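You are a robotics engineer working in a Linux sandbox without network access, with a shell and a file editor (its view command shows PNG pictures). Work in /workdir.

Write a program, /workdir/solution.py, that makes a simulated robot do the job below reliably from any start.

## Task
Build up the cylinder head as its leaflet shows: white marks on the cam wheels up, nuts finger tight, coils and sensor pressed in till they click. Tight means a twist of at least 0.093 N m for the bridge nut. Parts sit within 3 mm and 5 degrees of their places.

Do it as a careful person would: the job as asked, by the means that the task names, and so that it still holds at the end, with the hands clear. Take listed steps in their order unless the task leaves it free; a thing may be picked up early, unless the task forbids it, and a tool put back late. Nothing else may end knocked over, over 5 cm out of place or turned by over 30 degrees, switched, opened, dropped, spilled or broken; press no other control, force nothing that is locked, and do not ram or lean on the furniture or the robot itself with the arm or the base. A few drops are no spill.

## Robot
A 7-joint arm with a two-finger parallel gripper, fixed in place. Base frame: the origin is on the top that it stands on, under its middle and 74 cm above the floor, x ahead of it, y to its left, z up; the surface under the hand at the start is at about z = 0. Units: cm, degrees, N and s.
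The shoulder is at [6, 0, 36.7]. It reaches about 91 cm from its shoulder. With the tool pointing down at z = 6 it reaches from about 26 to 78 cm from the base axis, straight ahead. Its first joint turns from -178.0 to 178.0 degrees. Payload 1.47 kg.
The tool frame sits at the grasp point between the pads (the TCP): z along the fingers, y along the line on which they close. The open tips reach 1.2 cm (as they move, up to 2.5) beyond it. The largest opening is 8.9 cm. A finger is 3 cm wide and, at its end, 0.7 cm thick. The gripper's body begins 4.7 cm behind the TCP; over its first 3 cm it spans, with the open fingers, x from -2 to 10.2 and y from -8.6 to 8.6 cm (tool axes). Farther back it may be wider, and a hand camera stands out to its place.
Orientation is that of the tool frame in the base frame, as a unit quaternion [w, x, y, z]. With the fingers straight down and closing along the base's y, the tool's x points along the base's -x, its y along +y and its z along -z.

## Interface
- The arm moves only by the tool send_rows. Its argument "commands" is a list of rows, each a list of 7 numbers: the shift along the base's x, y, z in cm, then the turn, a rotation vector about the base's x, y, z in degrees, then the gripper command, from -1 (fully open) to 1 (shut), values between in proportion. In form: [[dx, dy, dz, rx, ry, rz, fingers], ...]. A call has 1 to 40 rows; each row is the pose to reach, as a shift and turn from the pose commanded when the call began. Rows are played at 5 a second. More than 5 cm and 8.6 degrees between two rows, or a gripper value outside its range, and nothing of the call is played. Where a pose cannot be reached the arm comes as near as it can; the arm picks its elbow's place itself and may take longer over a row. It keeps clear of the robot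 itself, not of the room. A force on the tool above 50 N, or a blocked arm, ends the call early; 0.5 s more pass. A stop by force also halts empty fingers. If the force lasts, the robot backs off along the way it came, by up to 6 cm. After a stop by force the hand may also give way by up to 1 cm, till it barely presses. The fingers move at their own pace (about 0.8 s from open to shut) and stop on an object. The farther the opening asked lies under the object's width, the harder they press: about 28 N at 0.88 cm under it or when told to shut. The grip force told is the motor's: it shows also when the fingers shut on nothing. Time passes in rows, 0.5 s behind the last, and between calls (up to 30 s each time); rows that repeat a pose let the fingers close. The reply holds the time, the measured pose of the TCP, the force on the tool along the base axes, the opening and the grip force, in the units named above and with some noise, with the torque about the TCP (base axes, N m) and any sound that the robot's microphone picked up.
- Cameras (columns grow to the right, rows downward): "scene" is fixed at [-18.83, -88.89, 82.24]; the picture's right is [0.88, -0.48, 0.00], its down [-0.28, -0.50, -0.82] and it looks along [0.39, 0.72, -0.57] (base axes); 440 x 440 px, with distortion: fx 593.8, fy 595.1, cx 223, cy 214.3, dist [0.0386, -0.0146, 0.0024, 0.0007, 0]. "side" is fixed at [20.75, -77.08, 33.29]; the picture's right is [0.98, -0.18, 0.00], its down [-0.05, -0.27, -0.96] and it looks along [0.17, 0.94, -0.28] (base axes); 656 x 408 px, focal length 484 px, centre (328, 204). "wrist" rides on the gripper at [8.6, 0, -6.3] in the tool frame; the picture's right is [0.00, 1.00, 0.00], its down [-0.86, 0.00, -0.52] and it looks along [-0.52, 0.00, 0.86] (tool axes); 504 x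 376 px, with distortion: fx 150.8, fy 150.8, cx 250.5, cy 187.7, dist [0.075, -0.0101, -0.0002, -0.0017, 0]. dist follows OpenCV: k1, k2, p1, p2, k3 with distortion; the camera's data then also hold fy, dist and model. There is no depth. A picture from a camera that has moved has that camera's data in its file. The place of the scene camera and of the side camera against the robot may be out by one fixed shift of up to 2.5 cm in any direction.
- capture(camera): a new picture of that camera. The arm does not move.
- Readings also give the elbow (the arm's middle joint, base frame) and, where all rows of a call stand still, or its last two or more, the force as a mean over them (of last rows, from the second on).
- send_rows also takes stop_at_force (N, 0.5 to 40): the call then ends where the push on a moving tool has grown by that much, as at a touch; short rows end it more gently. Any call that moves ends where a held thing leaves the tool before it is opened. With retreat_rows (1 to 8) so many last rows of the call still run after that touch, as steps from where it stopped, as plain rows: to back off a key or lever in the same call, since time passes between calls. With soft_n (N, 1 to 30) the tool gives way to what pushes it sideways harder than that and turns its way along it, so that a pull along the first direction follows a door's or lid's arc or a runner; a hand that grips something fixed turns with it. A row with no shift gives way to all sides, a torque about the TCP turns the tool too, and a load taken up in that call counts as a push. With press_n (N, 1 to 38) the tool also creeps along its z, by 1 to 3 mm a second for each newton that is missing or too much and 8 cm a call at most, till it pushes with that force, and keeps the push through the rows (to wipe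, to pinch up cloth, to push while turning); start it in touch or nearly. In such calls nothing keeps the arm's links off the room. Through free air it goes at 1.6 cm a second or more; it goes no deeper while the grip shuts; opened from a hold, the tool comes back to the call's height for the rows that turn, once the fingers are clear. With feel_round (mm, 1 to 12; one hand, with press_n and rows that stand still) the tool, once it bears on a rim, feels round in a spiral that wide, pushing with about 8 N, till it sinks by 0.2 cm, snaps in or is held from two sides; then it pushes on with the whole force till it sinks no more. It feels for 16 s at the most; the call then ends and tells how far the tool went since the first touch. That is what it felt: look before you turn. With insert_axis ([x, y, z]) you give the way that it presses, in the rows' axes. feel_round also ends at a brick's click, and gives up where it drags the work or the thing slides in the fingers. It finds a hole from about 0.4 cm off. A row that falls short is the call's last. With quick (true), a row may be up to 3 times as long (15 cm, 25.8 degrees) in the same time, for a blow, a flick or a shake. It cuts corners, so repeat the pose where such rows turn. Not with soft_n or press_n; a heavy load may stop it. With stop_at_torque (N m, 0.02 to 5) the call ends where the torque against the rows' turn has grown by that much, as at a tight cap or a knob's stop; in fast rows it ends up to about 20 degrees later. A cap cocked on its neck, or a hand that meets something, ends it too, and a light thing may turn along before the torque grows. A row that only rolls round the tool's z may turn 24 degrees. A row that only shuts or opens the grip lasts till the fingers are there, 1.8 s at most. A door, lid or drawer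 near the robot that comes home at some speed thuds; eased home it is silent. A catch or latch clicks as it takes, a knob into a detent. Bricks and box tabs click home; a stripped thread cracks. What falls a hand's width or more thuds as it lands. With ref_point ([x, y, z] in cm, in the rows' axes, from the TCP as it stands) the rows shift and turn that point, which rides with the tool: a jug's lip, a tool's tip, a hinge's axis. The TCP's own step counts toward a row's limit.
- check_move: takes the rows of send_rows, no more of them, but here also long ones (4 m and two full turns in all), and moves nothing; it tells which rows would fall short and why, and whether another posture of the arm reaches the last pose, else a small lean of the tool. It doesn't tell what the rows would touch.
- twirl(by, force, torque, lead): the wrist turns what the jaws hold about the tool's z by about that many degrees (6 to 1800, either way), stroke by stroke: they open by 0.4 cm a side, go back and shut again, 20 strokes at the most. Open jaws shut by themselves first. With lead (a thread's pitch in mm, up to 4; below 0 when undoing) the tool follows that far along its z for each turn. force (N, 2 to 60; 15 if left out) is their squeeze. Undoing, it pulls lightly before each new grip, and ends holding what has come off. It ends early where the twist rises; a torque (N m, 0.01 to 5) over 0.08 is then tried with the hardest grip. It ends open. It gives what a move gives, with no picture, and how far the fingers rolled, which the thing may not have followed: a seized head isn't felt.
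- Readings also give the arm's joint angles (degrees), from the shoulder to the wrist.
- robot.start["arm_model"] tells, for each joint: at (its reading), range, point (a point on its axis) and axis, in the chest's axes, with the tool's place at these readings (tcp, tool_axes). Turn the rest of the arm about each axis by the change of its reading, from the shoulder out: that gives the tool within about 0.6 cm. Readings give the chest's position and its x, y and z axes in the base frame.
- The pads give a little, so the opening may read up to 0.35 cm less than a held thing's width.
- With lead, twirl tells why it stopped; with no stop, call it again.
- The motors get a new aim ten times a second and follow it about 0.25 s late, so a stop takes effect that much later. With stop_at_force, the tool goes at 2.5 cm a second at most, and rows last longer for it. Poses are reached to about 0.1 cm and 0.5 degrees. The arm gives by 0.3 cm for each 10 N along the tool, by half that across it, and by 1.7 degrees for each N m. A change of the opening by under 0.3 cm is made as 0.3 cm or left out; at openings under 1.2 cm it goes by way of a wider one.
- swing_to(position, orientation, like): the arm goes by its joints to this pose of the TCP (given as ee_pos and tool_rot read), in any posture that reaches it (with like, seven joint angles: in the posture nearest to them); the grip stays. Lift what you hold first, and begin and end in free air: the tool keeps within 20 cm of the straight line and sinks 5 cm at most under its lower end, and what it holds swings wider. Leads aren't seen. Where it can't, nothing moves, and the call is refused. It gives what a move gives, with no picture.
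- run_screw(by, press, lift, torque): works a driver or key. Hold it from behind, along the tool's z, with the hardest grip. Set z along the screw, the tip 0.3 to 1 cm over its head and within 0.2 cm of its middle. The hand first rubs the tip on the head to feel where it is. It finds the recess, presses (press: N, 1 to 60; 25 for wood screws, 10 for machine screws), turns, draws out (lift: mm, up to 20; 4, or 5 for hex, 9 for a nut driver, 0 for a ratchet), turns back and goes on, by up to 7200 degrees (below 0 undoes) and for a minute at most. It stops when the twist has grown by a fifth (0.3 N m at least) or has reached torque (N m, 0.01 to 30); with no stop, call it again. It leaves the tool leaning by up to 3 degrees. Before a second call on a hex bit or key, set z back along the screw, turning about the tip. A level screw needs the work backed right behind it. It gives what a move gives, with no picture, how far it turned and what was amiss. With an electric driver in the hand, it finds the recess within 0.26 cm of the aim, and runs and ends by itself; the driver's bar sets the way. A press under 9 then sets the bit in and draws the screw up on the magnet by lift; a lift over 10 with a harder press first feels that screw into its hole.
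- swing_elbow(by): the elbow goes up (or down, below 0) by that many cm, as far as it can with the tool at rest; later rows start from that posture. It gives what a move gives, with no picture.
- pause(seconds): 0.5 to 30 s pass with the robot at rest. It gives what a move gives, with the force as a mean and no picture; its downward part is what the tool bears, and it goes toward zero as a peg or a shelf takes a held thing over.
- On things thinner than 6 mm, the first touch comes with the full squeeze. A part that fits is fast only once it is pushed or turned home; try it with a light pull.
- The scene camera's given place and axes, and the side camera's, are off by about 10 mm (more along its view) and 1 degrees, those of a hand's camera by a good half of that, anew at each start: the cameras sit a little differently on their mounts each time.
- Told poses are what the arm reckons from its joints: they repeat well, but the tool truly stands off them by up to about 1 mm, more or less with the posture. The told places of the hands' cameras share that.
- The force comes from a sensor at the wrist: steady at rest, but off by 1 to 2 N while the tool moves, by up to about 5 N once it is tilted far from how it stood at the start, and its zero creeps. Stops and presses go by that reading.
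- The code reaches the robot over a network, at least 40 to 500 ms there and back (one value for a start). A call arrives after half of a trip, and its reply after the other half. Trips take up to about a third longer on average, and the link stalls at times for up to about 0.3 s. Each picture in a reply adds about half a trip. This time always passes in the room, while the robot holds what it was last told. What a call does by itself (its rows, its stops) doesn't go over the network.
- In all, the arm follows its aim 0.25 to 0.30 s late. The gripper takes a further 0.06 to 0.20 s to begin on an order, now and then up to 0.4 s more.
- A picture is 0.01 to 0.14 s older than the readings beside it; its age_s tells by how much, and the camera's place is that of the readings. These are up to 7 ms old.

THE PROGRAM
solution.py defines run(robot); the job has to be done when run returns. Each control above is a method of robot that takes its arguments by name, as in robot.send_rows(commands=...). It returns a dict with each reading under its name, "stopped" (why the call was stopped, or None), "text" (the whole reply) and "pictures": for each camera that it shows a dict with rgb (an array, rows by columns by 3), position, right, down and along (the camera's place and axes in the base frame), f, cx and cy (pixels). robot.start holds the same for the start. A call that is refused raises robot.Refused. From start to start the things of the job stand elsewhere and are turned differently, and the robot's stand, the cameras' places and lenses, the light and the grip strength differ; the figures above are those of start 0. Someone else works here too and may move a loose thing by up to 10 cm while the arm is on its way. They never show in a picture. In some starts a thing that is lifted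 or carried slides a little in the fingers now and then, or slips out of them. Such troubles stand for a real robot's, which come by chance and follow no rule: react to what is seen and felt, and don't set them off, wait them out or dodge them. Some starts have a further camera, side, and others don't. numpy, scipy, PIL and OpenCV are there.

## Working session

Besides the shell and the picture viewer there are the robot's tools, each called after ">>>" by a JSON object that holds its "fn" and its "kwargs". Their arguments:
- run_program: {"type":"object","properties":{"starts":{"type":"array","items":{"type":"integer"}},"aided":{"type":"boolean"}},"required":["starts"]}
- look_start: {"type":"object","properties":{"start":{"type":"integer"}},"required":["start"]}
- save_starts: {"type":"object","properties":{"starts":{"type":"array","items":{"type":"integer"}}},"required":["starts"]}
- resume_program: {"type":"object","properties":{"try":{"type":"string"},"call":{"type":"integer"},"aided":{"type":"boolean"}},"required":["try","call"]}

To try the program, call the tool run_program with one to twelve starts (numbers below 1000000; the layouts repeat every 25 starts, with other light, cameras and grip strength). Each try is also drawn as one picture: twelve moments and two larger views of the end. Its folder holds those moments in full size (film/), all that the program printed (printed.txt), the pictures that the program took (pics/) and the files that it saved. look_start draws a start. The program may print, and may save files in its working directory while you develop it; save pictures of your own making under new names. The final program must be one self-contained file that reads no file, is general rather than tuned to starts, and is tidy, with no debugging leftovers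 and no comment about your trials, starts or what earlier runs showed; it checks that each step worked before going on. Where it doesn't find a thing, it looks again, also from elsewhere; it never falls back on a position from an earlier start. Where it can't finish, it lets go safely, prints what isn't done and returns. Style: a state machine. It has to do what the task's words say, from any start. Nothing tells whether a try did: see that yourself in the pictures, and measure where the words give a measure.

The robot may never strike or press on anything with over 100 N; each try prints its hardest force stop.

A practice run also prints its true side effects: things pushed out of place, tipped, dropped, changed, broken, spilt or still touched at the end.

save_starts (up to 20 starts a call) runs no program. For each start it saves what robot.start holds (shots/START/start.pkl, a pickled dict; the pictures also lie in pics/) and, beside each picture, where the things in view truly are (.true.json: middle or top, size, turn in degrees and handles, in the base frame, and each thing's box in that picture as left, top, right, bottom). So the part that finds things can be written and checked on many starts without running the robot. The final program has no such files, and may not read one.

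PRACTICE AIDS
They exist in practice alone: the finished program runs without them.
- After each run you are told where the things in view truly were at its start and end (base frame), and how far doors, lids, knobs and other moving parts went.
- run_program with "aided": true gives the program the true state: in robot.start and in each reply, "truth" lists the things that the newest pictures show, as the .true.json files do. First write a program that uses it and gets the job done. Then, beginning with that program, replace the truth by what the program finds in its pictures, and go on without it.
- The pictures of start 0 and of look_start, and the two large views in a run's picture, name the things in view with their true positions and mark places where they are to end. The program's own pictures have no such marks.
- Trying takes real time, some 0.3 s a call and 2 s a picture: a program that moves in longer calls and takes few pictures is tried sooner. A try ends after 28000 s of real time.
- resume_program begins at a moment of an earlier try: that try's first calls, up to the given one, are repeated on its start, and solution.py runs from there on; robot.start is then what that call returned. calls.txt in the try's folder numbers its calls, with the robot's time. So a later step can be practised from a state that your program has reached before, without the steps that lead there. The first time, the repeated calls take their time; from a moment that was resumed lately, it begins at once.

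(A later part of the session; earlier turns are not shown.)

View /workdir/v/q1.png

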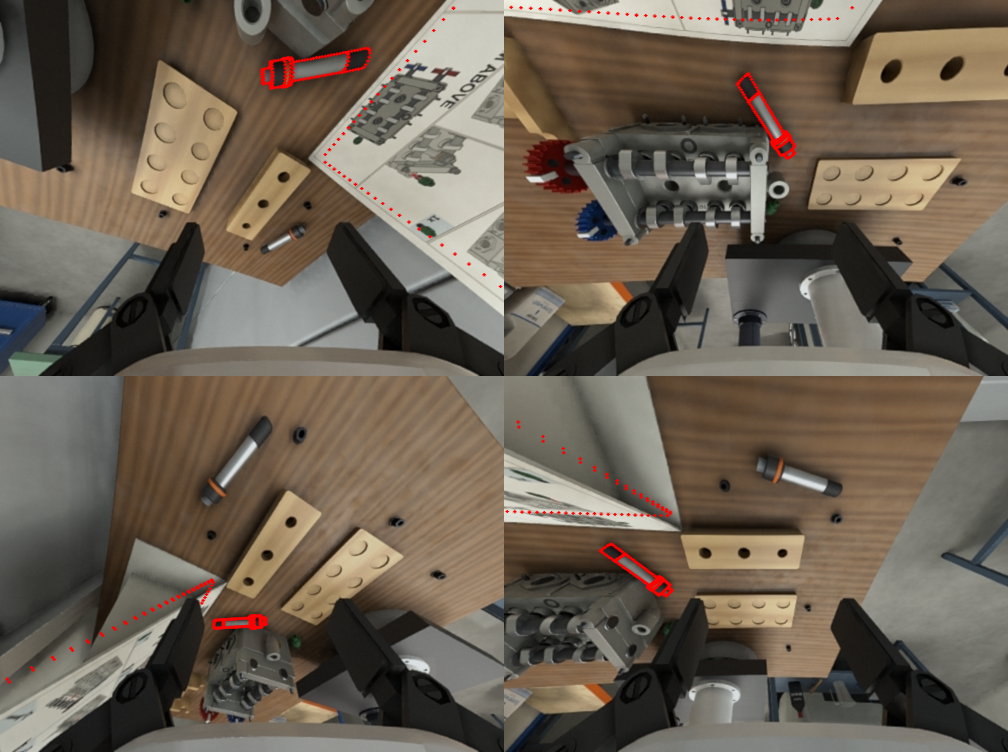

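```bash
cd /workdir && ./build.sh dev/log.py && wc -l src/*.py && cat build.sh && cat src/00_head.py src/10_geometry.py src/20_robot.py src/30_things.py
```

```text
2817 solution.py
    20 src/00_head.py
   221 src/10_geometry.py
   136 src/20_robot.py
   255 src/30_things.py
   125 src/40_view.py
   122 src/50_fit.py
   203 src/55_search.py
    85 src/57_examine.py
   160 src/60_paths.py
   265 src/62_grips.py
    67 src/63_scene.py
   208 src/64_plans.py
    58 src/65_viewpoints.py
   148 src/70_arm.py
    69 src/75_nut.py
   593 src/80_job.py
  2735 total
#!/bin/bash
# build.sh [extra dev file]  -> solution.py
cd /workdir; cat src/*.py > core.py; cat core.py $@ > solution.py; python3 -m py_compile solution.py && wc -l solution.py
"""Builds up a cylinder head as its leaflet shows.

The job is a state machine (see Job). It surveys the bench with the wrist camera, measures the head and
the camera's mounting, and then fits the parts in the leaflet's order. Each part is looked at again before
it is gripped, is checked in the fingers and at its seat, and is set down and gripped anew where the first
grip does not allow fitting it. Units: cm, degrees, N.
"""
import itertools
import re
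from contextlib import suppress
from dataclasses import dataclass, field, replace
from enum import Enum, auto
from functools import cached_property, lru_cache

import cv2
import numpy as np
from scipy.spatial import ConvexHull
from scipy.spatial.transform import Rotation

X, Y, Z = np.eye(3)


# ---------------------------------------------------------------------------------------------------------
# Poses (4 x 4 matrices, or stacks of them) and solids
# ---------------------------------------------------------------------------------------------------------

def shift(x=0.0, y=0.0, z=0.0):
    x, y, z = np.broadcast_arrays(x, y, z)
    pose = np.tile(np.eye(4), x.shape + (1, 1))
    pose[..., :3, 3] = np.stack([x, y, z], -1)
    return pose


def turn(axis, degrees=1.0):
    """A turn about an axis through the origin; the axis's length scales the angle."""
    vector = np.radians(degrees)[..., None] * np.asarray(axis, float)
    pose = np.tile(np.eye(4), vector.shape[:-1] + (1, 1))
    pose[..., :3, :3] = Rotation.from_rotvec(vector.reshape(-1, 3)).as_matrix().reshape(pose[..., :3, :3].shape)
    return pose


def inverse(pose):
    return np.linalg.inv(pose)


def apply(pose, points):
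    return np.asarray(points, float) @ np.swapaxes(pose[..., :3, :3], -1, -2) + (
        pose[..., None, :3, 3] if np.ndim(points) > 1 else pose[..., :3, 3])


def moved(pose, offset):
    """The pose shifted along the base axes."""
    return shift(*np.moveaxis(np.asarray(offset, float), -1, 0)) @ pose


def circled(pose, point, degrees):
    """The pose turned clockwise, as seen from above, round the upright line through a point."""
    return moved(turn(-Z, degrees) @ moved(pose, -point), point)


def turn_between(start, end):
    """Rotation vector, in degrees about the base axes, that leads from one pose to the other."""
    return Rotation.from_matrix(end[..., :3, :3] @ np.swapaxes(start[..., :3, :3], -1, -2)).as_rotvec(degrees=True)


def blend(start, end, shares):
    """Poses on the straight way between two poses."""
    shares = np.asarray(shares, float)
    poses = turn(turn_between(start, end), shares) @ start
    poses[..., :3, 3] = start[:3, 3] + shares[..., None] * (end[:3, 3] - start[:3, 3])
    return poses


def length(vectors):
    return np.linalg.norm(vectors, axis=-1)


def unit(vectors):
    return vectors / np.maximum(length(vectors), 1e-9)[..., None]


def wrap(degrees, period=360.0):
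    return (degrees + period / 2) % period - period / 2


def heading(vector):
    return np.degrees(np.arctan2(vector[..., 1], vector[..., 0]))


def angle_between(a, b):
    return np.degrees(np.arccos(np.clip(np.sum(unit(a) * unit(b), -1), -1, 1)))


def spread(low, high, step):
    """Evenly spaced values from low to high, at most a step apart."""
    if high - low < 1e-6:
        return np.array([(low + high) / 2])
    return np.linspace(low, high, int(np.ceil((high - low) / step - 1e-6)) + 1)


def product(*axes):
    """All combinations of the given values, as one flat array for each axis."""
    return [values.ravel() for values in np.meshgrid(*axes, indexing="ij")]


@dataclass
class Solid:
    """A box, or a cylinder round its own z axis, centred on its pose."""
    pose: np.ndarray
    half: np.ndarray
    round: bool = False

    @property
    def extent(self):
        """Half the size of the box along the frame's axes that holds it."""
        return np.abs(self.pose[:3, :3]) @ self.half

    def at(self, pose):
        return Solid(pose @ self.pose, self.half, self.round)

    def grown(self, margin):
        return Solid(self.pose, self.half + margin, self.round)

    def local(self, points):
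        return (points - self.pose[:3, 3]) @ self.pose[:3, :3]

    def distance(self, points):
        """Signed distance of the points from the surface."""
        local = np.abs(self.local(points))
        if self.round:
            over = [np.hypot(local[..., 0], local[..., 1]) - self.half[0], local[..., 2] - self.half[2]]
        else:
            over = [local[..., k] - self.half[k] for k in range(3)]
        return np.sqrt(sum(np.maximum(o, 0) ** 2 for o in over)) + np.minimum(np.maximum.reduce(over), 0)

    def entry(self, eye, rays):
        """How many of its own lengths each ray from the eye goes till it meets the solid; infinite if it misses."""
        start, way = self.local(eye), rays @ self.pose[:3, :3] + 1e-9
        near, far = -(np.copysign(self.half, way) + start) / way, (np.copysign(self.half, way) - start) / way
        enter, leave = np.maximum.reduce(near.T), np.minimum.reduce(far.T)
        if self.round:
            a, b = way[:, 0] ** 2 + way[:, 1] ** 2, way[:, :2] @ start[:2]
            root = np.sqrt(np.maximum(b * b - a * (start[:2] @ start[:2] - self.half[0] ** 2), 0))
            enter, leave = np.maximum(enter, (-b - root) / a), np.minimum(leave, (-b + root) / a)
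        return np.where((enter < leave) & (leave > 0), enter, np.inf)

    def edges(self, eye, step):
        """Points on the edges, and on a cylinder's outline as the eye sees it, and the edges' directions there."""
        def inner(half):
            return spread(-half, half, step / 2 if half < step else step)[1:-1]

        if self.round:
            radius, eye = self.half[0], self.local(eye)
            count = max(16, int(2 * np.pi * radius / step))
            rim, rim_z = product(np.arange(count) * 2 * np.pi / count, np.unique([-self.half[2], self.half[2]]))
            opening = np.arccos(min(radius / length(eye[:2] + 1e-9), 1.0))
            side, side_z = product(np.arctan2(eye[1], eye[0]) + np.array([-opening, opening]), inner(self.half[2]))
            angle = np.r_[rim, side]
            points = np.stack([radius * np.cos(angle), radius * np.sin(angle), np.r_[rim_z, side_z]], -1)
            ways = np.r_[np.cross(Z, points[:len(rim)]) / radius, np.tile(Z, (len(side), 1))]
        else:
            lines = [np.stack(product(*[inner(h) if k == axis else np.unique([-h, h]) for k, h in enumerate(self.half)]), -1)
                     for axis in range(3)]
            points, ways = np.concatenate(lines), np.repeat(np.eye(3), [len(line) for line in lines], 0)
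        return apply(self.pose, points), ways @ self.pose[:3, :3].T

    def balls(self, largest=1.5):
        """Rows of (x, y, z, radius): balls that line the solid from within."""
        radius = min(self.half.min(), largest)
        inner = self.half - radius
        if self.round:
            count = max(4, int(np.ceil(2 * np.pi * inner[0] / (1.2 * radius)))) if inner[0] > 0.01 else 1
            angle, z = product(np.arange(count) * 2 * np.pi / count, spread(-inner[2], inner[2], 1.2 * radius))
            centres = np.stack([inner[0] * np.cos(angle), inner[0] * np.sin(angle), z], -1)
        else:
            centres = np.stack(product(*[spread(-h, h, 1.4 * radius) for h in inner]), -1)
            centres = centres[(np.abs(centres) > inner - 1e-6).any(-1)]
        return np.c_[apply(self.pose, centres), np.full(len(centres), radius)]


def box(xs, ys, zs):
    spans = np.array([xs, ys, zs], float)
    return Solid(shift(*spans.mean(1)), np.abs(spans[:, 1] - spans[:, 0]) / 2)


def cylinder(radius, zs, x=0.0, y=0.0):
    return Solid(shift(x, y, np.mean(zs)), np.array([radius, radius, abs(zs[1] - zs[0]) / 2]), True)


def circle(radius, z, x=0.0, y=0.0):
    return cylinder(radius, (z, z), x, y)


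def rod(radius, xs, y=0.0, z=0.0):
    return cylinder(radius, xs).at(shift(0, y, z) @ turn(Y, 90.0))


def lattice(xs=0.0, ys=0.0, zs=0.0):
    return np.stack(product(xs, ys, zs), -1).astype(float)


def ring(radius, z, count=8):
    return apply(turn(Z, np.arange(count) * 360.0 / count), [radius, 0, z])


def placed(solids, pose):
    return [solid.at(pose) for solid in solids]


def hidden(eye, points, solids):
    """Which of the points lie behind a solid, as the eye sees them."""
    covered = np.zeros(len(points), bool)
    if len(points) and solids:
        rays = points - eye
        middles, sizes = np.array([s.pose[:3, 3] for s in solids]) - eye, length(np.array([s.half for s in solids]))
        nearest = np.clip(middles @ rays.T / np.sum(rays ** 2, 1), 0, 1)[..., None] * rays
        for k in np.flatnonzero(length(nearest - middles[:, None]).min(1) < sizes):
            covered |= solids[k].entry(eye, rays) < 1
    return covered


def balls_of(solids):
    return np.concatenate([solid.balls() for solid in solids])


def clearance(centres, radii, solids, enough=6.0):
    """For each set of balls (last but one axis), the least gap to the solids; gaps over `enough` are cut off."""
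    flat = centres.reshape(-1, 3)
    radii = np.broadcast_to(radii, centres.shape[:-1]).ravel()
    gaps = np.full(len(flat), float(enough))
    reach = enough + radii.max(initial=0.0)
    low, high = flat.min(0, initial=np.inf) - reach, flat.max(0, initial=-np.inf) + reach
    for solid in solids:
        middle, extent = solid.pose[:3, 3], solid.extent
        if (middle + extent < low).any() or (middle - extent > high).any():
            continue
        near = np.flatnonzero(np.abs(flat[:, 2] - middle[2]) < extent[2] + reach)
        for axis in (0, 1):
            near = near[np.abs(flat[near, axis] - middle[axis]) < extent[axis] + reach]
        gaps[near] = np.minimum(gaps[near], solid.distance(flat[near]) - radii[near])
    return gaps.reshape(centres.shape[:-1]).min(-1)


# ---------------------------------------------------------------------------------------------------------
# The robot's shape and kinematics
# ---------------------------------------------------------------------------------------------------------

SHOULDER = np.array([6.0, 0.0, 36.7])
UPPER_ARM = np.array([5.25, 0.0, 29.3])
FOREARM = np.array([-7.75, 0.0, 34.25])
WRIST_TO_TCP = np.array([-7.6, 0.0, 24.68])
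JOINT_AXES = (Z, Y, Z, Y, Z, Y, Z)
JOINT_LIMITS = np.array([[-175, 175], [-116, 118], [-175, 175], [-3, 181], [-175, 175], [-95, 178], [-175, 175]])
FULL_GAP = 8.9
POINTING_DOWN = turn(X, 180.0)
CAMERA_MOUNT = shift(8.6, 0, -6.3) @ turn(Y, -31.1) @ turn(Z, 90.0)


def layer(height):
    """The bench and the space over it up to that height."""
    return box((-150, 150), (-150, 150), (-5, height))


BENCH = layer(0.0)
STAND = [box((-13.6, 13.6), (-13.1, 22.1), (7, 10)), cylinder(11.2, (0, 7)), cylinder(3.2, (10, 150), -10, 17),
         cylinder(7.0, (10, 27), 6), cylinder(6.4, (27, 42), 6)]

# Balls (x, y, z, radius) on the links, by the number of the joint that carries them.
LINK_BALLS = {
    1: [(0, 0, 0, 5.6), (0, 5, 0, 5.6), (0, 9, 0, 5.4)],
    2: [(0, 9.5, 5, 4.8), (0, 9, 11.5, 4.8), (0, 4.5, 12, 4.8), (0, 0, 12, 4.8), (0, 0, 18, 4.8), (1.5, 0, 24, 5)],
    4: [(0, 0, 0, 5.2), (0, -4, 0, 5), (0, -8, 0, 4.8), (-4, -8, 1, 4.4), (-7.75, -7, 3, 4.4), (-7.75, -3, 6, 4.4),
        (-7.75, 0, 10, 4.4), (-7.75, 0, 16, 4.4)],
    5: [(0, 0, -13, 4.2), (0, -4, -10, 4.2), (0, -7.5, -6, 4), (0, -8, 0, 4), (0, -4, 0, 4)],
    6: [(0, 0, 0, 4.2), (-4, 0, 0, 4), (-7.6, 0, -0.5, 4), (-7.6, 0, 3, 4), (-7.6, 0, 6.5, 4)],
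}


def tip_reach(gap):
    """How far the finger tips stand beyond the TCP at this opening."""
    return float(np.interp(gap, [0, 0.9, 1.8, 3.1, 4.5, 5.6, 6.7, 7.8, 8.9],
                           [2.45, 2.5, 2.53, 2.48, 2.38, 2.2, 1.96, 1.65, 1.23]))


@lru_cache(maxsize=None)
def finger_solids(gap):
    tip, face = tip_reach(gap), gap / 2
    elbow_y, elbow_z = np.interp(gap, [0, 2.2, 8.9], [4.5, 5.3, 7.8]), np.interp(gap, [0, 2.2, 8.9], [-4.9, -5.3, -7.5])
    link = np.array([0, elbow_y - face - 1.2, elbow_z - tip + 4.8])
    one = [box((-1.55, 1.55), (face, face + 0.7), (tip - 4.3, tip)),
           box((-1.0, 1.0), (face + 0.3, face + 1.3), (tip - 4.3, tip - 1.3)),
           box((-1.3, 1.3), (face, face + 1.9), (tip - 5.6, tip - 4.0)),
           box((-1.1, 1.1), (-0.6, length(link) + 0.9), (-0.8, 0.8)).at(
               shift(0, face + 1.2, tip - 4.8) @ turn(X, np.degrees(np.arctan2(link[2], link[1]))))]
    return one + [solid.at(turn(Z, 180.0)) for solid in one]


PALM = [box((-2.6, 2.6), (-5.3, 5.3), (-10, -4.7)), box((-3.7, 3.7), (-5.3, 5.3), (-16.3, -9.5)),
        box((-5.8, -3.0), (-1.4, 1.4), (-12.7, -8.1))]
CAMERA_BODY = [box((-1.8, 1.8), (-1.6, 1.6), (-2.9, 0.3)).at(CAMERA_MOUNT),
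               box((0, 6.5), (-0.6, 0.6), (-0.6, 0.6)).at(shift(3.3, 0, -12.9) @ turn(Y, -37.0))]


@lru_cache(maxsize=None)
def finger_balls(gap):
    """Balls on the two finger tips and balls on the rest of the hand, in the tool frame."""
    fingers = balls_of(finger_solids(gap))
    tips = fingers[:, 2] > tip_reach(gap) - 3.0
    corners = lattice(BOTH * 1.55, np.outer(BOTH, gap / 2 + np.array([0, 0.7])).ravel(), tip_reach(gap))
    return np.r_[fingers[tips], np.c_[corners, np.zeros(8)]], np.concatenate([fingers[~tips], balls_of(PALM + CAMERA_BODY)])


def link_frames(joints):
    """The frames behind each of the seven joints; the last one is the tool's."""
    offsets = (SHOULDER, 0 * X, 0 * X, UPPER_ARM, FOREARM, 0 * X, WRIST_TO_TCP)
    frames, frame = [], np.eye(4)
    for k in range(7):
        frame = frame @ shift(*offsets[k]) @ turn(JOINT_AXES[k], joints[..., k] + (180.0 if k == 6 else 0.0))
        frames.append(frame)
    return frames


def tool_pose(joints):
    return link_frames(np.asarray(joints, float))[-1]


def postures(tools, rolls):
    """All joint solutions for the tool poses (n) at the given angles of the last joint (m), as (n, 4 m, 7).

    Solutions that do not exist are NaN.
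    """
    hand = tools[:, None, :3, :3] @ turn(Z, 180.0 - rolls)[:, :3, :3]
    reach = tools[:, None, :3, 3] - hand @ WRIST_TO_TCP - SHOULDER
    upper, fore = length(UPPER_ARM), length(FOREARM)
    stretched = np.arctan2(UPPER_ARM[0], UPPER_ARM[2]) - np.arctan2(FOREARM[0], FOREARM[2])
    seen = np.einsum("nmij,nmi->nmj", hand, reach)
    found = []
    with np.errstate(invalid="ignore"):
        q4 = stretched + np.arccos((length(reach) ** 2 - upper ** 2 - fore ** 2) / (2 * upper * fore))
        along = UPPER_ARM[0] * np.sin(q4) + UPPER_ARM[2] * np.cos(q4) + FOREARM[2]
        opening = np.arccos(along / np.hypot(seen[..., 0], seen[..., 2]))
        for side in (1, -1):
            q6 = side * opening - np.arctan2(seen[..., 0], seen[..., 2])
            q5 = np.pi - np.arctan2(seen[..., 1], np.cos(q6) * seen[..., 0] + np.sin(q6) * seen[..., 2])
            c4, s4, c5, s5, c6, s6 = (f(q) for q in (q4, q5, q6) for f in (np.cos, np.sin))
            up = np.stack([c6 * c5 * -s4 - s6 * c4, s5 * s4, s6 * c5 * -s4 + c6 * c4], -1)
            across = np.stack([c6 * s5, c5, s6 * s5], -1)
            up, across = (np.einsum("nmij,nmj->nmi", hand, vector) for vector in (up, across))
            q1, q2 = np.arctan2(up[..., 1], up[..., 0]), np.arccos(np.clip(up[..., 2], -1, 1))
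            q3 = np.arctan2(across[..., 2], -np.cross(across, up)[..., 2])
            for a, b, c in ((q1, q2, q3), (q1 + np.pi, -q2, q3 + np.pi)):
                found.append(np.stack([a, b, c, q4, q5, q6, np.radians(rolls) + 0 * q4], -1))
    joints = np.degrees(np.concatenate(found, 1))
    joints[..., [0, 2, 4, 5]] = wrap(joints[..., [0, 2, 4, 5]])
    return joints


def limit_margin(joints):
    return np.minimum(joints - JOINT_LIMITS[:, 0], JOINT_LIMITS[:, 1] - joints).min(-1)


def posture_cost(joints):
    """Low for postures with the elbow up and room left in each joint; infinite for impossible ones."""
    margin = limit_margin(joints)
    swivel = np.abs(np.sin(np.radians(joints[..., 1])) * np.sin(np.radians(joints[..., 2])))
    cost = (np.abs(joints[..., 2]) / 150 + 1.5 * swivel + np.abs(joints[..., 4]) / 150
            + np.maximum(12 - margin, 0) / 8 + np.maximum(np.abs(joints[..., 6]) - 130, 0) / 60
            + np.maximum(55 - joints[..., 3], 0) / 15)
    return np.where((margin > 2) & (joints[..., 3] > 33), cost, np.inf)


def arm_balls(joints):
    """Centres (..., n, 3) and radii (n) of the balls on the links, and the joint that carries each."""
    frames = link_frames(joints)
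    centres = [apply(frames[k - 1], np.array(balls)[:, :3]) for k, balls in LINK_BALLS.items()]
    radii, carriers = np.array([(ball[3], k) for k, balls in LINK_BALLS.items() for ball in balls]).T
    return np.concatenate(centres, -2), radii, carriers


# ---------------------------------------------------------------------------------------------------------
# The things on the bench
# ---------------------------------------------------------------------------------------------------------

Colour = Enum("Colour", "BENCH PINE GREY DULL DARK WHITE RED BLUE GREEN ORANGE")


@dataclass
class Mark:
    """Points, in a thing's frame, that show a colour in every picture or, if not `present`, never do.

    `share` is the part of them that can be seen at a time.
    """
    colour: Colour
    points: np.ndarray
    present: bool = True
    share: float = 1.0


@dataclass(eq=False)
class Rest:
    """A way to stand or lie, how far height, roll and pitch may differ from it, and how high a holder encloses it."""
    pose: np.ndarray
    slack: tuple = (0.0, 0.0, 0.0)
    enclosed: float = 0.0


@dataclass(eq=False)
class Kind:
    """What a thing is like. `outlines` are the edges that show in pictures, `grain` the size of its marks.

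    The first of its `rests` is the way that it is put down on the bench; `upsets` are further ways that it may
    lie in after a fall. `flanks` are edges that only show then, and `detail` holds those that tell the ways apart.
    """
    name: str
    solids: list
    outlines: list
    marks: list
    grain: float
    rests: tuple = (Rest(np.eye(4)),)
    upsets: tuple = ()
    flanks: tuple = ()
    detail: "Kind" = None

    @cached_property
    def balls(self):
        return balls_of(self.solids)

    @cached_property
    def middle(self):
        ends = np.array([solid.pose[:3, 3] + side * solid.extent for solid in self.solids for side in BOTH])
        return (ends.min(0) + ends.max(0)) / 2

    @cached_property
    def size(self):
        """How far it reaches from its middle."""
        return np.max(length(self.balls[:, :3] - self.middle) + self.balls[:, 3])

    @cached_property
    def is_round(self):
        return all(solid.round and length(solid.pose[:2, 3]) < 1e-6 for solid in self.solids)


@dataclass(eq=False)
class Thing:
    kind: Kind
    pose: np.ndarray
    rest: Rest = None
    score: float = 0.0
    examined: bool = False

    @property
    def solids(self):
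        return placed(self.kind.solids, self.pose)

    @property
    def middle(self):
        return apply(self.pose, self.kind.middle)


BOTH = np.array([-1.0, 1.0])


def frame_points(x, y, z, step):
    """Points on a level rectangle round the z axis."""
    return np.r_[lattice(spread(-x, x, step), BOTH * y, z), lattice(BOTH * x, spread(-y, y, step)[1:-1], z)]


def lying(height, pitch=0.0):
    """The pose of a round part whose z axis lies along the bench, its origin at that height."""
    return shift(0, 0, height) @ turn(Y, 90.0 - pitch)


def flipped(height):
    """The pose of a part of that height that is turned upside down."""
    return shift(0, 0, height) @ turn(X, 180.0)


# The head's frame: origin on the bench under the deck's middle, x toward the sensor's boss, y toward "EX".
BORES = lattice([-6.1, -2.3, 2.3, 6.1], BOTH * 4.2, 7.0)
WELLS = lattice(BOTH * 4.2, 0, 7.0)
STUDS = lattice(BOTH * 9.6, BOTH * 6.63, 12.5)
BOSS = np.array([12.9, 0.0, 8.2])


def head_kind():
    deck = box((-10.55, 10.55), (-7.85, 7.85), (0, 7))
    walls = [box(BOTH + end * 9.57, ys, (7, 9.6)) for end in BOTH for ys in ((-7.75, -5.43), (-3, 3), (5.43, 7.75))]
    saddles = [box(BOTH + end * 9.57, (-7, 7), (7, 8.4)) for end in BOTH]
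    studs = [cylinder(0.37, (9.6, z), x, y) for x, y, z in STUDS]
    boss = cylinder(1.6, (4.5, BOSS[2]), BOSS[0])
    flanks = [box((-11, 11), (-7.85, 7.85), (0, 6.6)), box((-7.5, 7.5), (-9.6, 9.6), (1.5, 5.5))]
    holes = ([circle(1.43, z, x, y) for x, y, z in BORES] + [circle(1.05, z, x, y) for x, y, z in WELLS]
             + [circle(radius, 7, 0, y) for y in BOTH * 6.45 for radius in (1.07, 0.6)]
             + [circle(radius, BOSS[2], BOSS[0]) for radius in (1.6, 0.93)])
    marks = [Mark(Colour.GREY, np.r_[lattice(0, 0, 4), frame_points(9.3, 6.5, 4, 5)]),
             Mark(Colour.GREY, np.r_[frame_points(12.5, 10.5, 7, 6), frame_points(6, 4, 12, 6)], False),
             Mark(Colour.GREY, np.r_[frame_points(9.6, 7, 6.5, 4), lattice(BOTH * 9.6, [-6.6, 0, 6.6], 9)]),
             Mark(Colour.GREY, lattice([12.3, 13.5], BOTH * 0.6, 7.5))]
    return Kind("cylinder head", [deck, *walls, *saddles, *studs, boss, *flanks], walls + studs + holes, marks, 1.5)


def leaflet_kind():
    """Its frame: origin at the middle of its foot, x toward the reader."""
    lean = turn(Y, -30.0)
    sheet = box((-0.3, 0), (-21, 21), (0, 30.3)).at(lean)
    marks = [Mark(Colour.WHITE, apply(lean, lattice(0, [0, -18, -9, 9, 18], [2, 14, 27]))),
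             Mark(Colour.BENCH, np.r_[lattice(2.5, spread(-20, 20, 5)), lattice([-2, -6], BOTH * 24)]),
             Mark(Colour.WHITE, apply(lean, lattice(0, spread(-19.5, 19.5, 5), 1.2)))]
    prop = [box((-20, -6), (-21, 21), (0, 9)), box((-20, -11), (-21, 21), (9, 18))]
    return Kind("leaflet", [sheet, *prop], [sheet], marks, 2.0)


def slab_kind(name, x, y, z):
    slab = box((-x, x), (-y, y), (0, z))
    marks = [Mark(Colour.PINE, np.r_[lattice(0, 0, z / 2), frame_points(x - 0.9, y - 0.9, z - 0.3, 4)]),
             Mark(Colour.PINE, lattice(spread(-x, x, 4), BOTH * (y + 1.5), z), False),
             Mark(Colour.PINE, lattice(BOTH * (x + 1.5), spread(-y, y, 3), z), False)]
    return Kind(name, [slab], [slab], marks, 1.2)


def rack_kind():
    spine = box((-9.5, 9.5), (-2.05, 2.05), (0, 0.8))
    bars = [box(BOTH * 0.8 + end * 9.57, ys, (0, z)) for end in BOTH
            for ys, z in (((-7, 7), 2.7), ((-7, -5.9), 4), ((-3.3, 3.3), 4), ((5.9, 7), 4))]
    outlines = [spine] + [box(BOTH * 0.8 + end * 9.57, (-7, 7), (0, 4)) for end in BOTH]
    marks = [Mark(Colour.PINE, lattice([0, -6, -3, 3, 6], [0, -1.2, 1.2], 0.6)),
             Mark(Colour.PINE, lattice(BOTH * 9.57, [-6.4, -2.2, 0, 2.2, 6.4], 3.2)),
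             Mark(Colour.PINE, np.r_[lattice(spread(-6, 6, 3), BOTH * 3.5, 0.8), frame_points(12, 9, 3, 6)], False)]
    return Kind("camshaft rack", [spine, *bars], outlines, marks, 1.0)


def tappet_kind():
    body = cylinder(1.4, (0, 2.6))
    marks = [Mark(Colour.GREY, np.r_[lattice(0, 0, 2.6), ring(0.95, 2.6, 6)]), Mark(Colour.GREY, ring(2.1, 2.6), False)]
    rests, upsets = [Rest(shift()), Rest(shift(z=1.0), enclosed=1.5)], [Rest(lying(1.4)), Rest(flipped(2.6))]
    rims = [circle(1.39, 2.67), circle(1.15, 2.67), circle(1.36, 0.05), circle(1.17, 0)]
    return Kind("tappet", [body], rims, marks, 0.5, rests, upsets, [cylinder(1.4, (0.1, 2.5))])


def camshaft_kind(name, colour):
    """Its frame: x along the shaft from the wheel to the tail, z toward the white mark."""
    lobes = [-4.0, -0.25, 4.4, 8.25]
    faces = (-12.05, -11.05)
    wheel, bolt, white_mark = rod(3.1, faces), rod(0.85, (-12.7, -12)), box((-12.17, -10.93), BOTH * 0.34, (1.9, 3.33))
    holes = [rod(0.42, (x, x), 0, -1.93).at(turn(X, angle)) for x in faces for angle in np.arange(0.0, 360, 72)]
    detail = Kind("cam wheel", [rod(2.95, faces), white_mark, bolt], [white_mark, *holes],
                  [Mark(Colour.GREY, lattice([-12.15, -10.95], 0, [2.3, 2.7, 3.1]), share=0.6)], 0.4)
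    shaft = ([rod(1.6, BOTH * 0.15 + x) for x in (-8.9, -6.1)] + [rod(1.5, BOTH * 0.65 + x) for x in lobes]
             + [rod(1.18, (-8.9, -6.1)), rod(1.18, (10.55, 12.7)), rod(1.02, (-11.1, 10.6))])
    noses = [rod(0.85, BOTH * 0.65 + x, 1.35 * side) for x, side in zip(lobes, (1, 1, -1, -1))]
    marks = [Mark(colour, apply(shift(-11.55) @ turn(Y, 90.0), np.roll(ring(2.3, 0, 10), -2, 0))),
             Mark(Colour.GREY, lattice(spread(-8, 12, 2))),
             Mark(Colour.GREY, np.r_[lattice([-2.1, 2.1, 6.3, 11], BOTH * 2.2), lattice(14.2, [-1, 0, 1])], False)]
    rests = [Rest(shift(z=2.3) @ turn(Y, 4.5), (0.3, 10, 2)), Rest(shift(z=4.0), (0.3, 10, 2)),
             Rest(shift(z=4.2) @ turn(Y, -5.0), (1.5, 10, 7))]
    upsets = [Rest(rests[0].pose @ turn(X, roll), (0.4, 15, 3)) for roll in np.arange(30.0, 360, 30)]
    return Kind(name, [wheel, *shaft, *noses], [wheel, white_mark, *shaft, *noses], marks, 0.8, rests, upsets, detail=detail)


def bridge_kind():
    parts = [box((-5.55, 5.55), (-0.98, 0.98), (0, 2.15))] + [cylinder(1.03, (0, 2.15), end * 6.63) for end in BOTH]
    holes = [circle(0.43, 2.15, end * 6.63) for end in BOTH]
    marks = [Mark(Colour.GREY, lattice([0, -1.8, 1.8, -3.6, 3.6, -5.4, 5.4], 0, 1.8)),
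             Mark(Colour.GREY, lattice(spread(-6, 6, 3), BOTH * 2.2, 2.1), False),
             Mark(Colour.GREY, lattice(BOTH * 7.1, BOTH * 0.4, 1.9)),
             Mark(Colour.GREY, lattice(BOTH * 8.8, [-1, 0, 1], 2.1), False)]
    chord = box(BOTH * 0.3, (0, 0), (1.18, 1.18))
    arches = [chord.at(shift(x, y) @ turn(Y, angle)) for x, y, angle in zip(*product(BOTH * 4.2, BOTH * 0.98, spread(-68, 68, 28)))]
    upsets = [Rest(shift(z=0.98) @ turn(X, 90.0)), Rest(flipped(2.15))]
    return Kind("bridge", parts, parts + holes, marks, 0.8, upsets=upsets, detail=Kind("arches", parts, arches, [], 0.6))


def nut_kind():
    parts = [cylinder(0.83, (0, 0.25)), cylinder(0.69, (0.25, 1.35))]
    marks = [Mark(Colour.DARK, np.r_[lattice(0, 0, 0.65), ring(0.35, 0.65, 4)]), Mark(Colour.DARK, ring(1.6, 0.9), False),
             Mark(Colour.GREY, ring(1.8, 0.9), False)]
    upsets = [Rest(lying(0.82, -7.0), (0.05, 0, 4)), Rest(flipped(1.35))]
    return Kind("nut", parts, [*parts, circle(0.4, 1.35), circle(0.4, 0)], marks, 0.4, upsets=upsets)


def coil_kind():
    """Its frame, like the sensor's: origin at the tip, z along the body."""
    parts = [cylinder(1.0, (0, 2.6)), cylinder(1.0, (2.6, 9.75)), cylinder(1.43, (9.75, 12.45)), cylinder(0.8, (12.45, 13.6)),
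             cylinder(1.5, (10.1, 10.78))]
    marks = [Mark(Colour.DULL, lattice(0, 0, [11.7, 0.7, 1.3, 1.9]), share=0.8),
             Mark(Colour.ORANGE, ring(1.45, 10.45, 12), share=0.25),
             Mark(Colour.GREY, lattice(0, 0, [*spread(3.5, 9, 1.2), 11.7, 12.9]), share=0.55),
             Mark(Colour.GREY, lattice(0, BOTH * 2.1, [1, 4, 7]), False)]
    rests = [Rest(lying(0.95, 3.3), (0.5, 0, 6)), Rest(shift()), Rest(shift(z=1.0), (0.6, 1, 1), 3.6)]
    return Kind("coil", parts, parts, marks, 0.7, rests)


def sensor_kind():
    parts = [cylinder(0.8, (0, 2.4)), cylinder(1.3, (2.4, 4.3)), cylinder(0.8, (4.3, 5.5)), cylinder(0.85, (1.53, 1.88))]
    marks = [Mark(Colour.GREEN, np.r_[lattice(0, 0, [3.4, 4.8]), ring(0.7, 3.4, 4)]), Mark(Colour.GREY, lattice(0, 0, [0.4, 0.8])),
             Mark(Colour.GREEN, np.r_[lattice(0, 0, [0.3, 6.6]), lattice(0, BOTH * 2.1, 3.4)], False)]
    rests = [Rest(lying(1.3), (0.2, 0, 8)), Rest(lying(2.6), (0.5, 0, 12)), Rest(shift()), Rest(shift(z=1.2), (0.3, 1, 1), 3.6)]
    return Kind("sensor", parts, parts, marks, 0.5, rests)


HEAD, LEAFLET, RACK = head_kind(), leaflet_kind(), rack_kind()
TRAY, BOARD = slab_kind("tappet tray", 12.0, 5.8, 1.5), slab_kind("coil board", 10.5, 3.4, 3.6)
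INLET_CAM, EXHAUST_CAM = camshaft_kind("inlet camshaft", Colour.BLUE), camshaft_kind("exhaust camshaft", Colour.RED)
CAMS = INLET_CAM, EXHAUST_CAM
TAPPET, BRIDGE, NUT, COIL, SENSOR = tappet_kind(), bridge_kind(), nut_kind(), coil_kind(), sensor_kind()

# How many there are of each loose thing, in the order of looking for them, and the score from which a find counts.
STOCK = {TRAY: (1, 0.5), BOARD: (1, 0.5), RACK: (1, 0.45), INLET_CAM: (1, 0.45), EXHAUST_CAM: (1, 0.45), SENSOR: (1, 0.47),
         COIL: (2, 0.5), BRIDGE: (2, 0.62), TAPPET: (8, 0.52), NUT: (4, 0.66)}


@dataclass(eq=False)
class Seat:
    """A part's place in the head's frame.

    The part can first touch the head `entry` above that pose, and is let go when it is at most `release` above it.
    """
    kind: Kind
    pose: np.ndarray
    entry: float
    release: float = 0.0

    @property
    def clicks(self):
        return self.kind in (COIL, SENSOR)


SEATS = ([Seat(TAPPET, shift(x, y, 5.4), 1.6, 0.6) for x, y, _ in BORES]
         + [Seat(INLET_CAM, shift(-2.07, -4.2, 9.6), 1.8), Seat(EXHAUST_CAM, shift(-2.07, 4.2, 9.6), 1.8)]
         + [Seat(BRIDGE, shift(x, 0, 9.6) @ turn(Z, 90.0), 2.9) for x in BOTH * 9.6]
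         + [Seat(NUT, shift(x, y, 11.7), 0.8, 0.8) for x, y, _ in STUDS[[0, 3, 1, 2]]]
         + [Seat(COIL, shift(x, y, 2.7), 4.3, 0.3) for x, y, _ in WELLS] + [Seat(SENSOR, shift(BOSS[0], 0, 5.8), 2.4, 0.5)])
```

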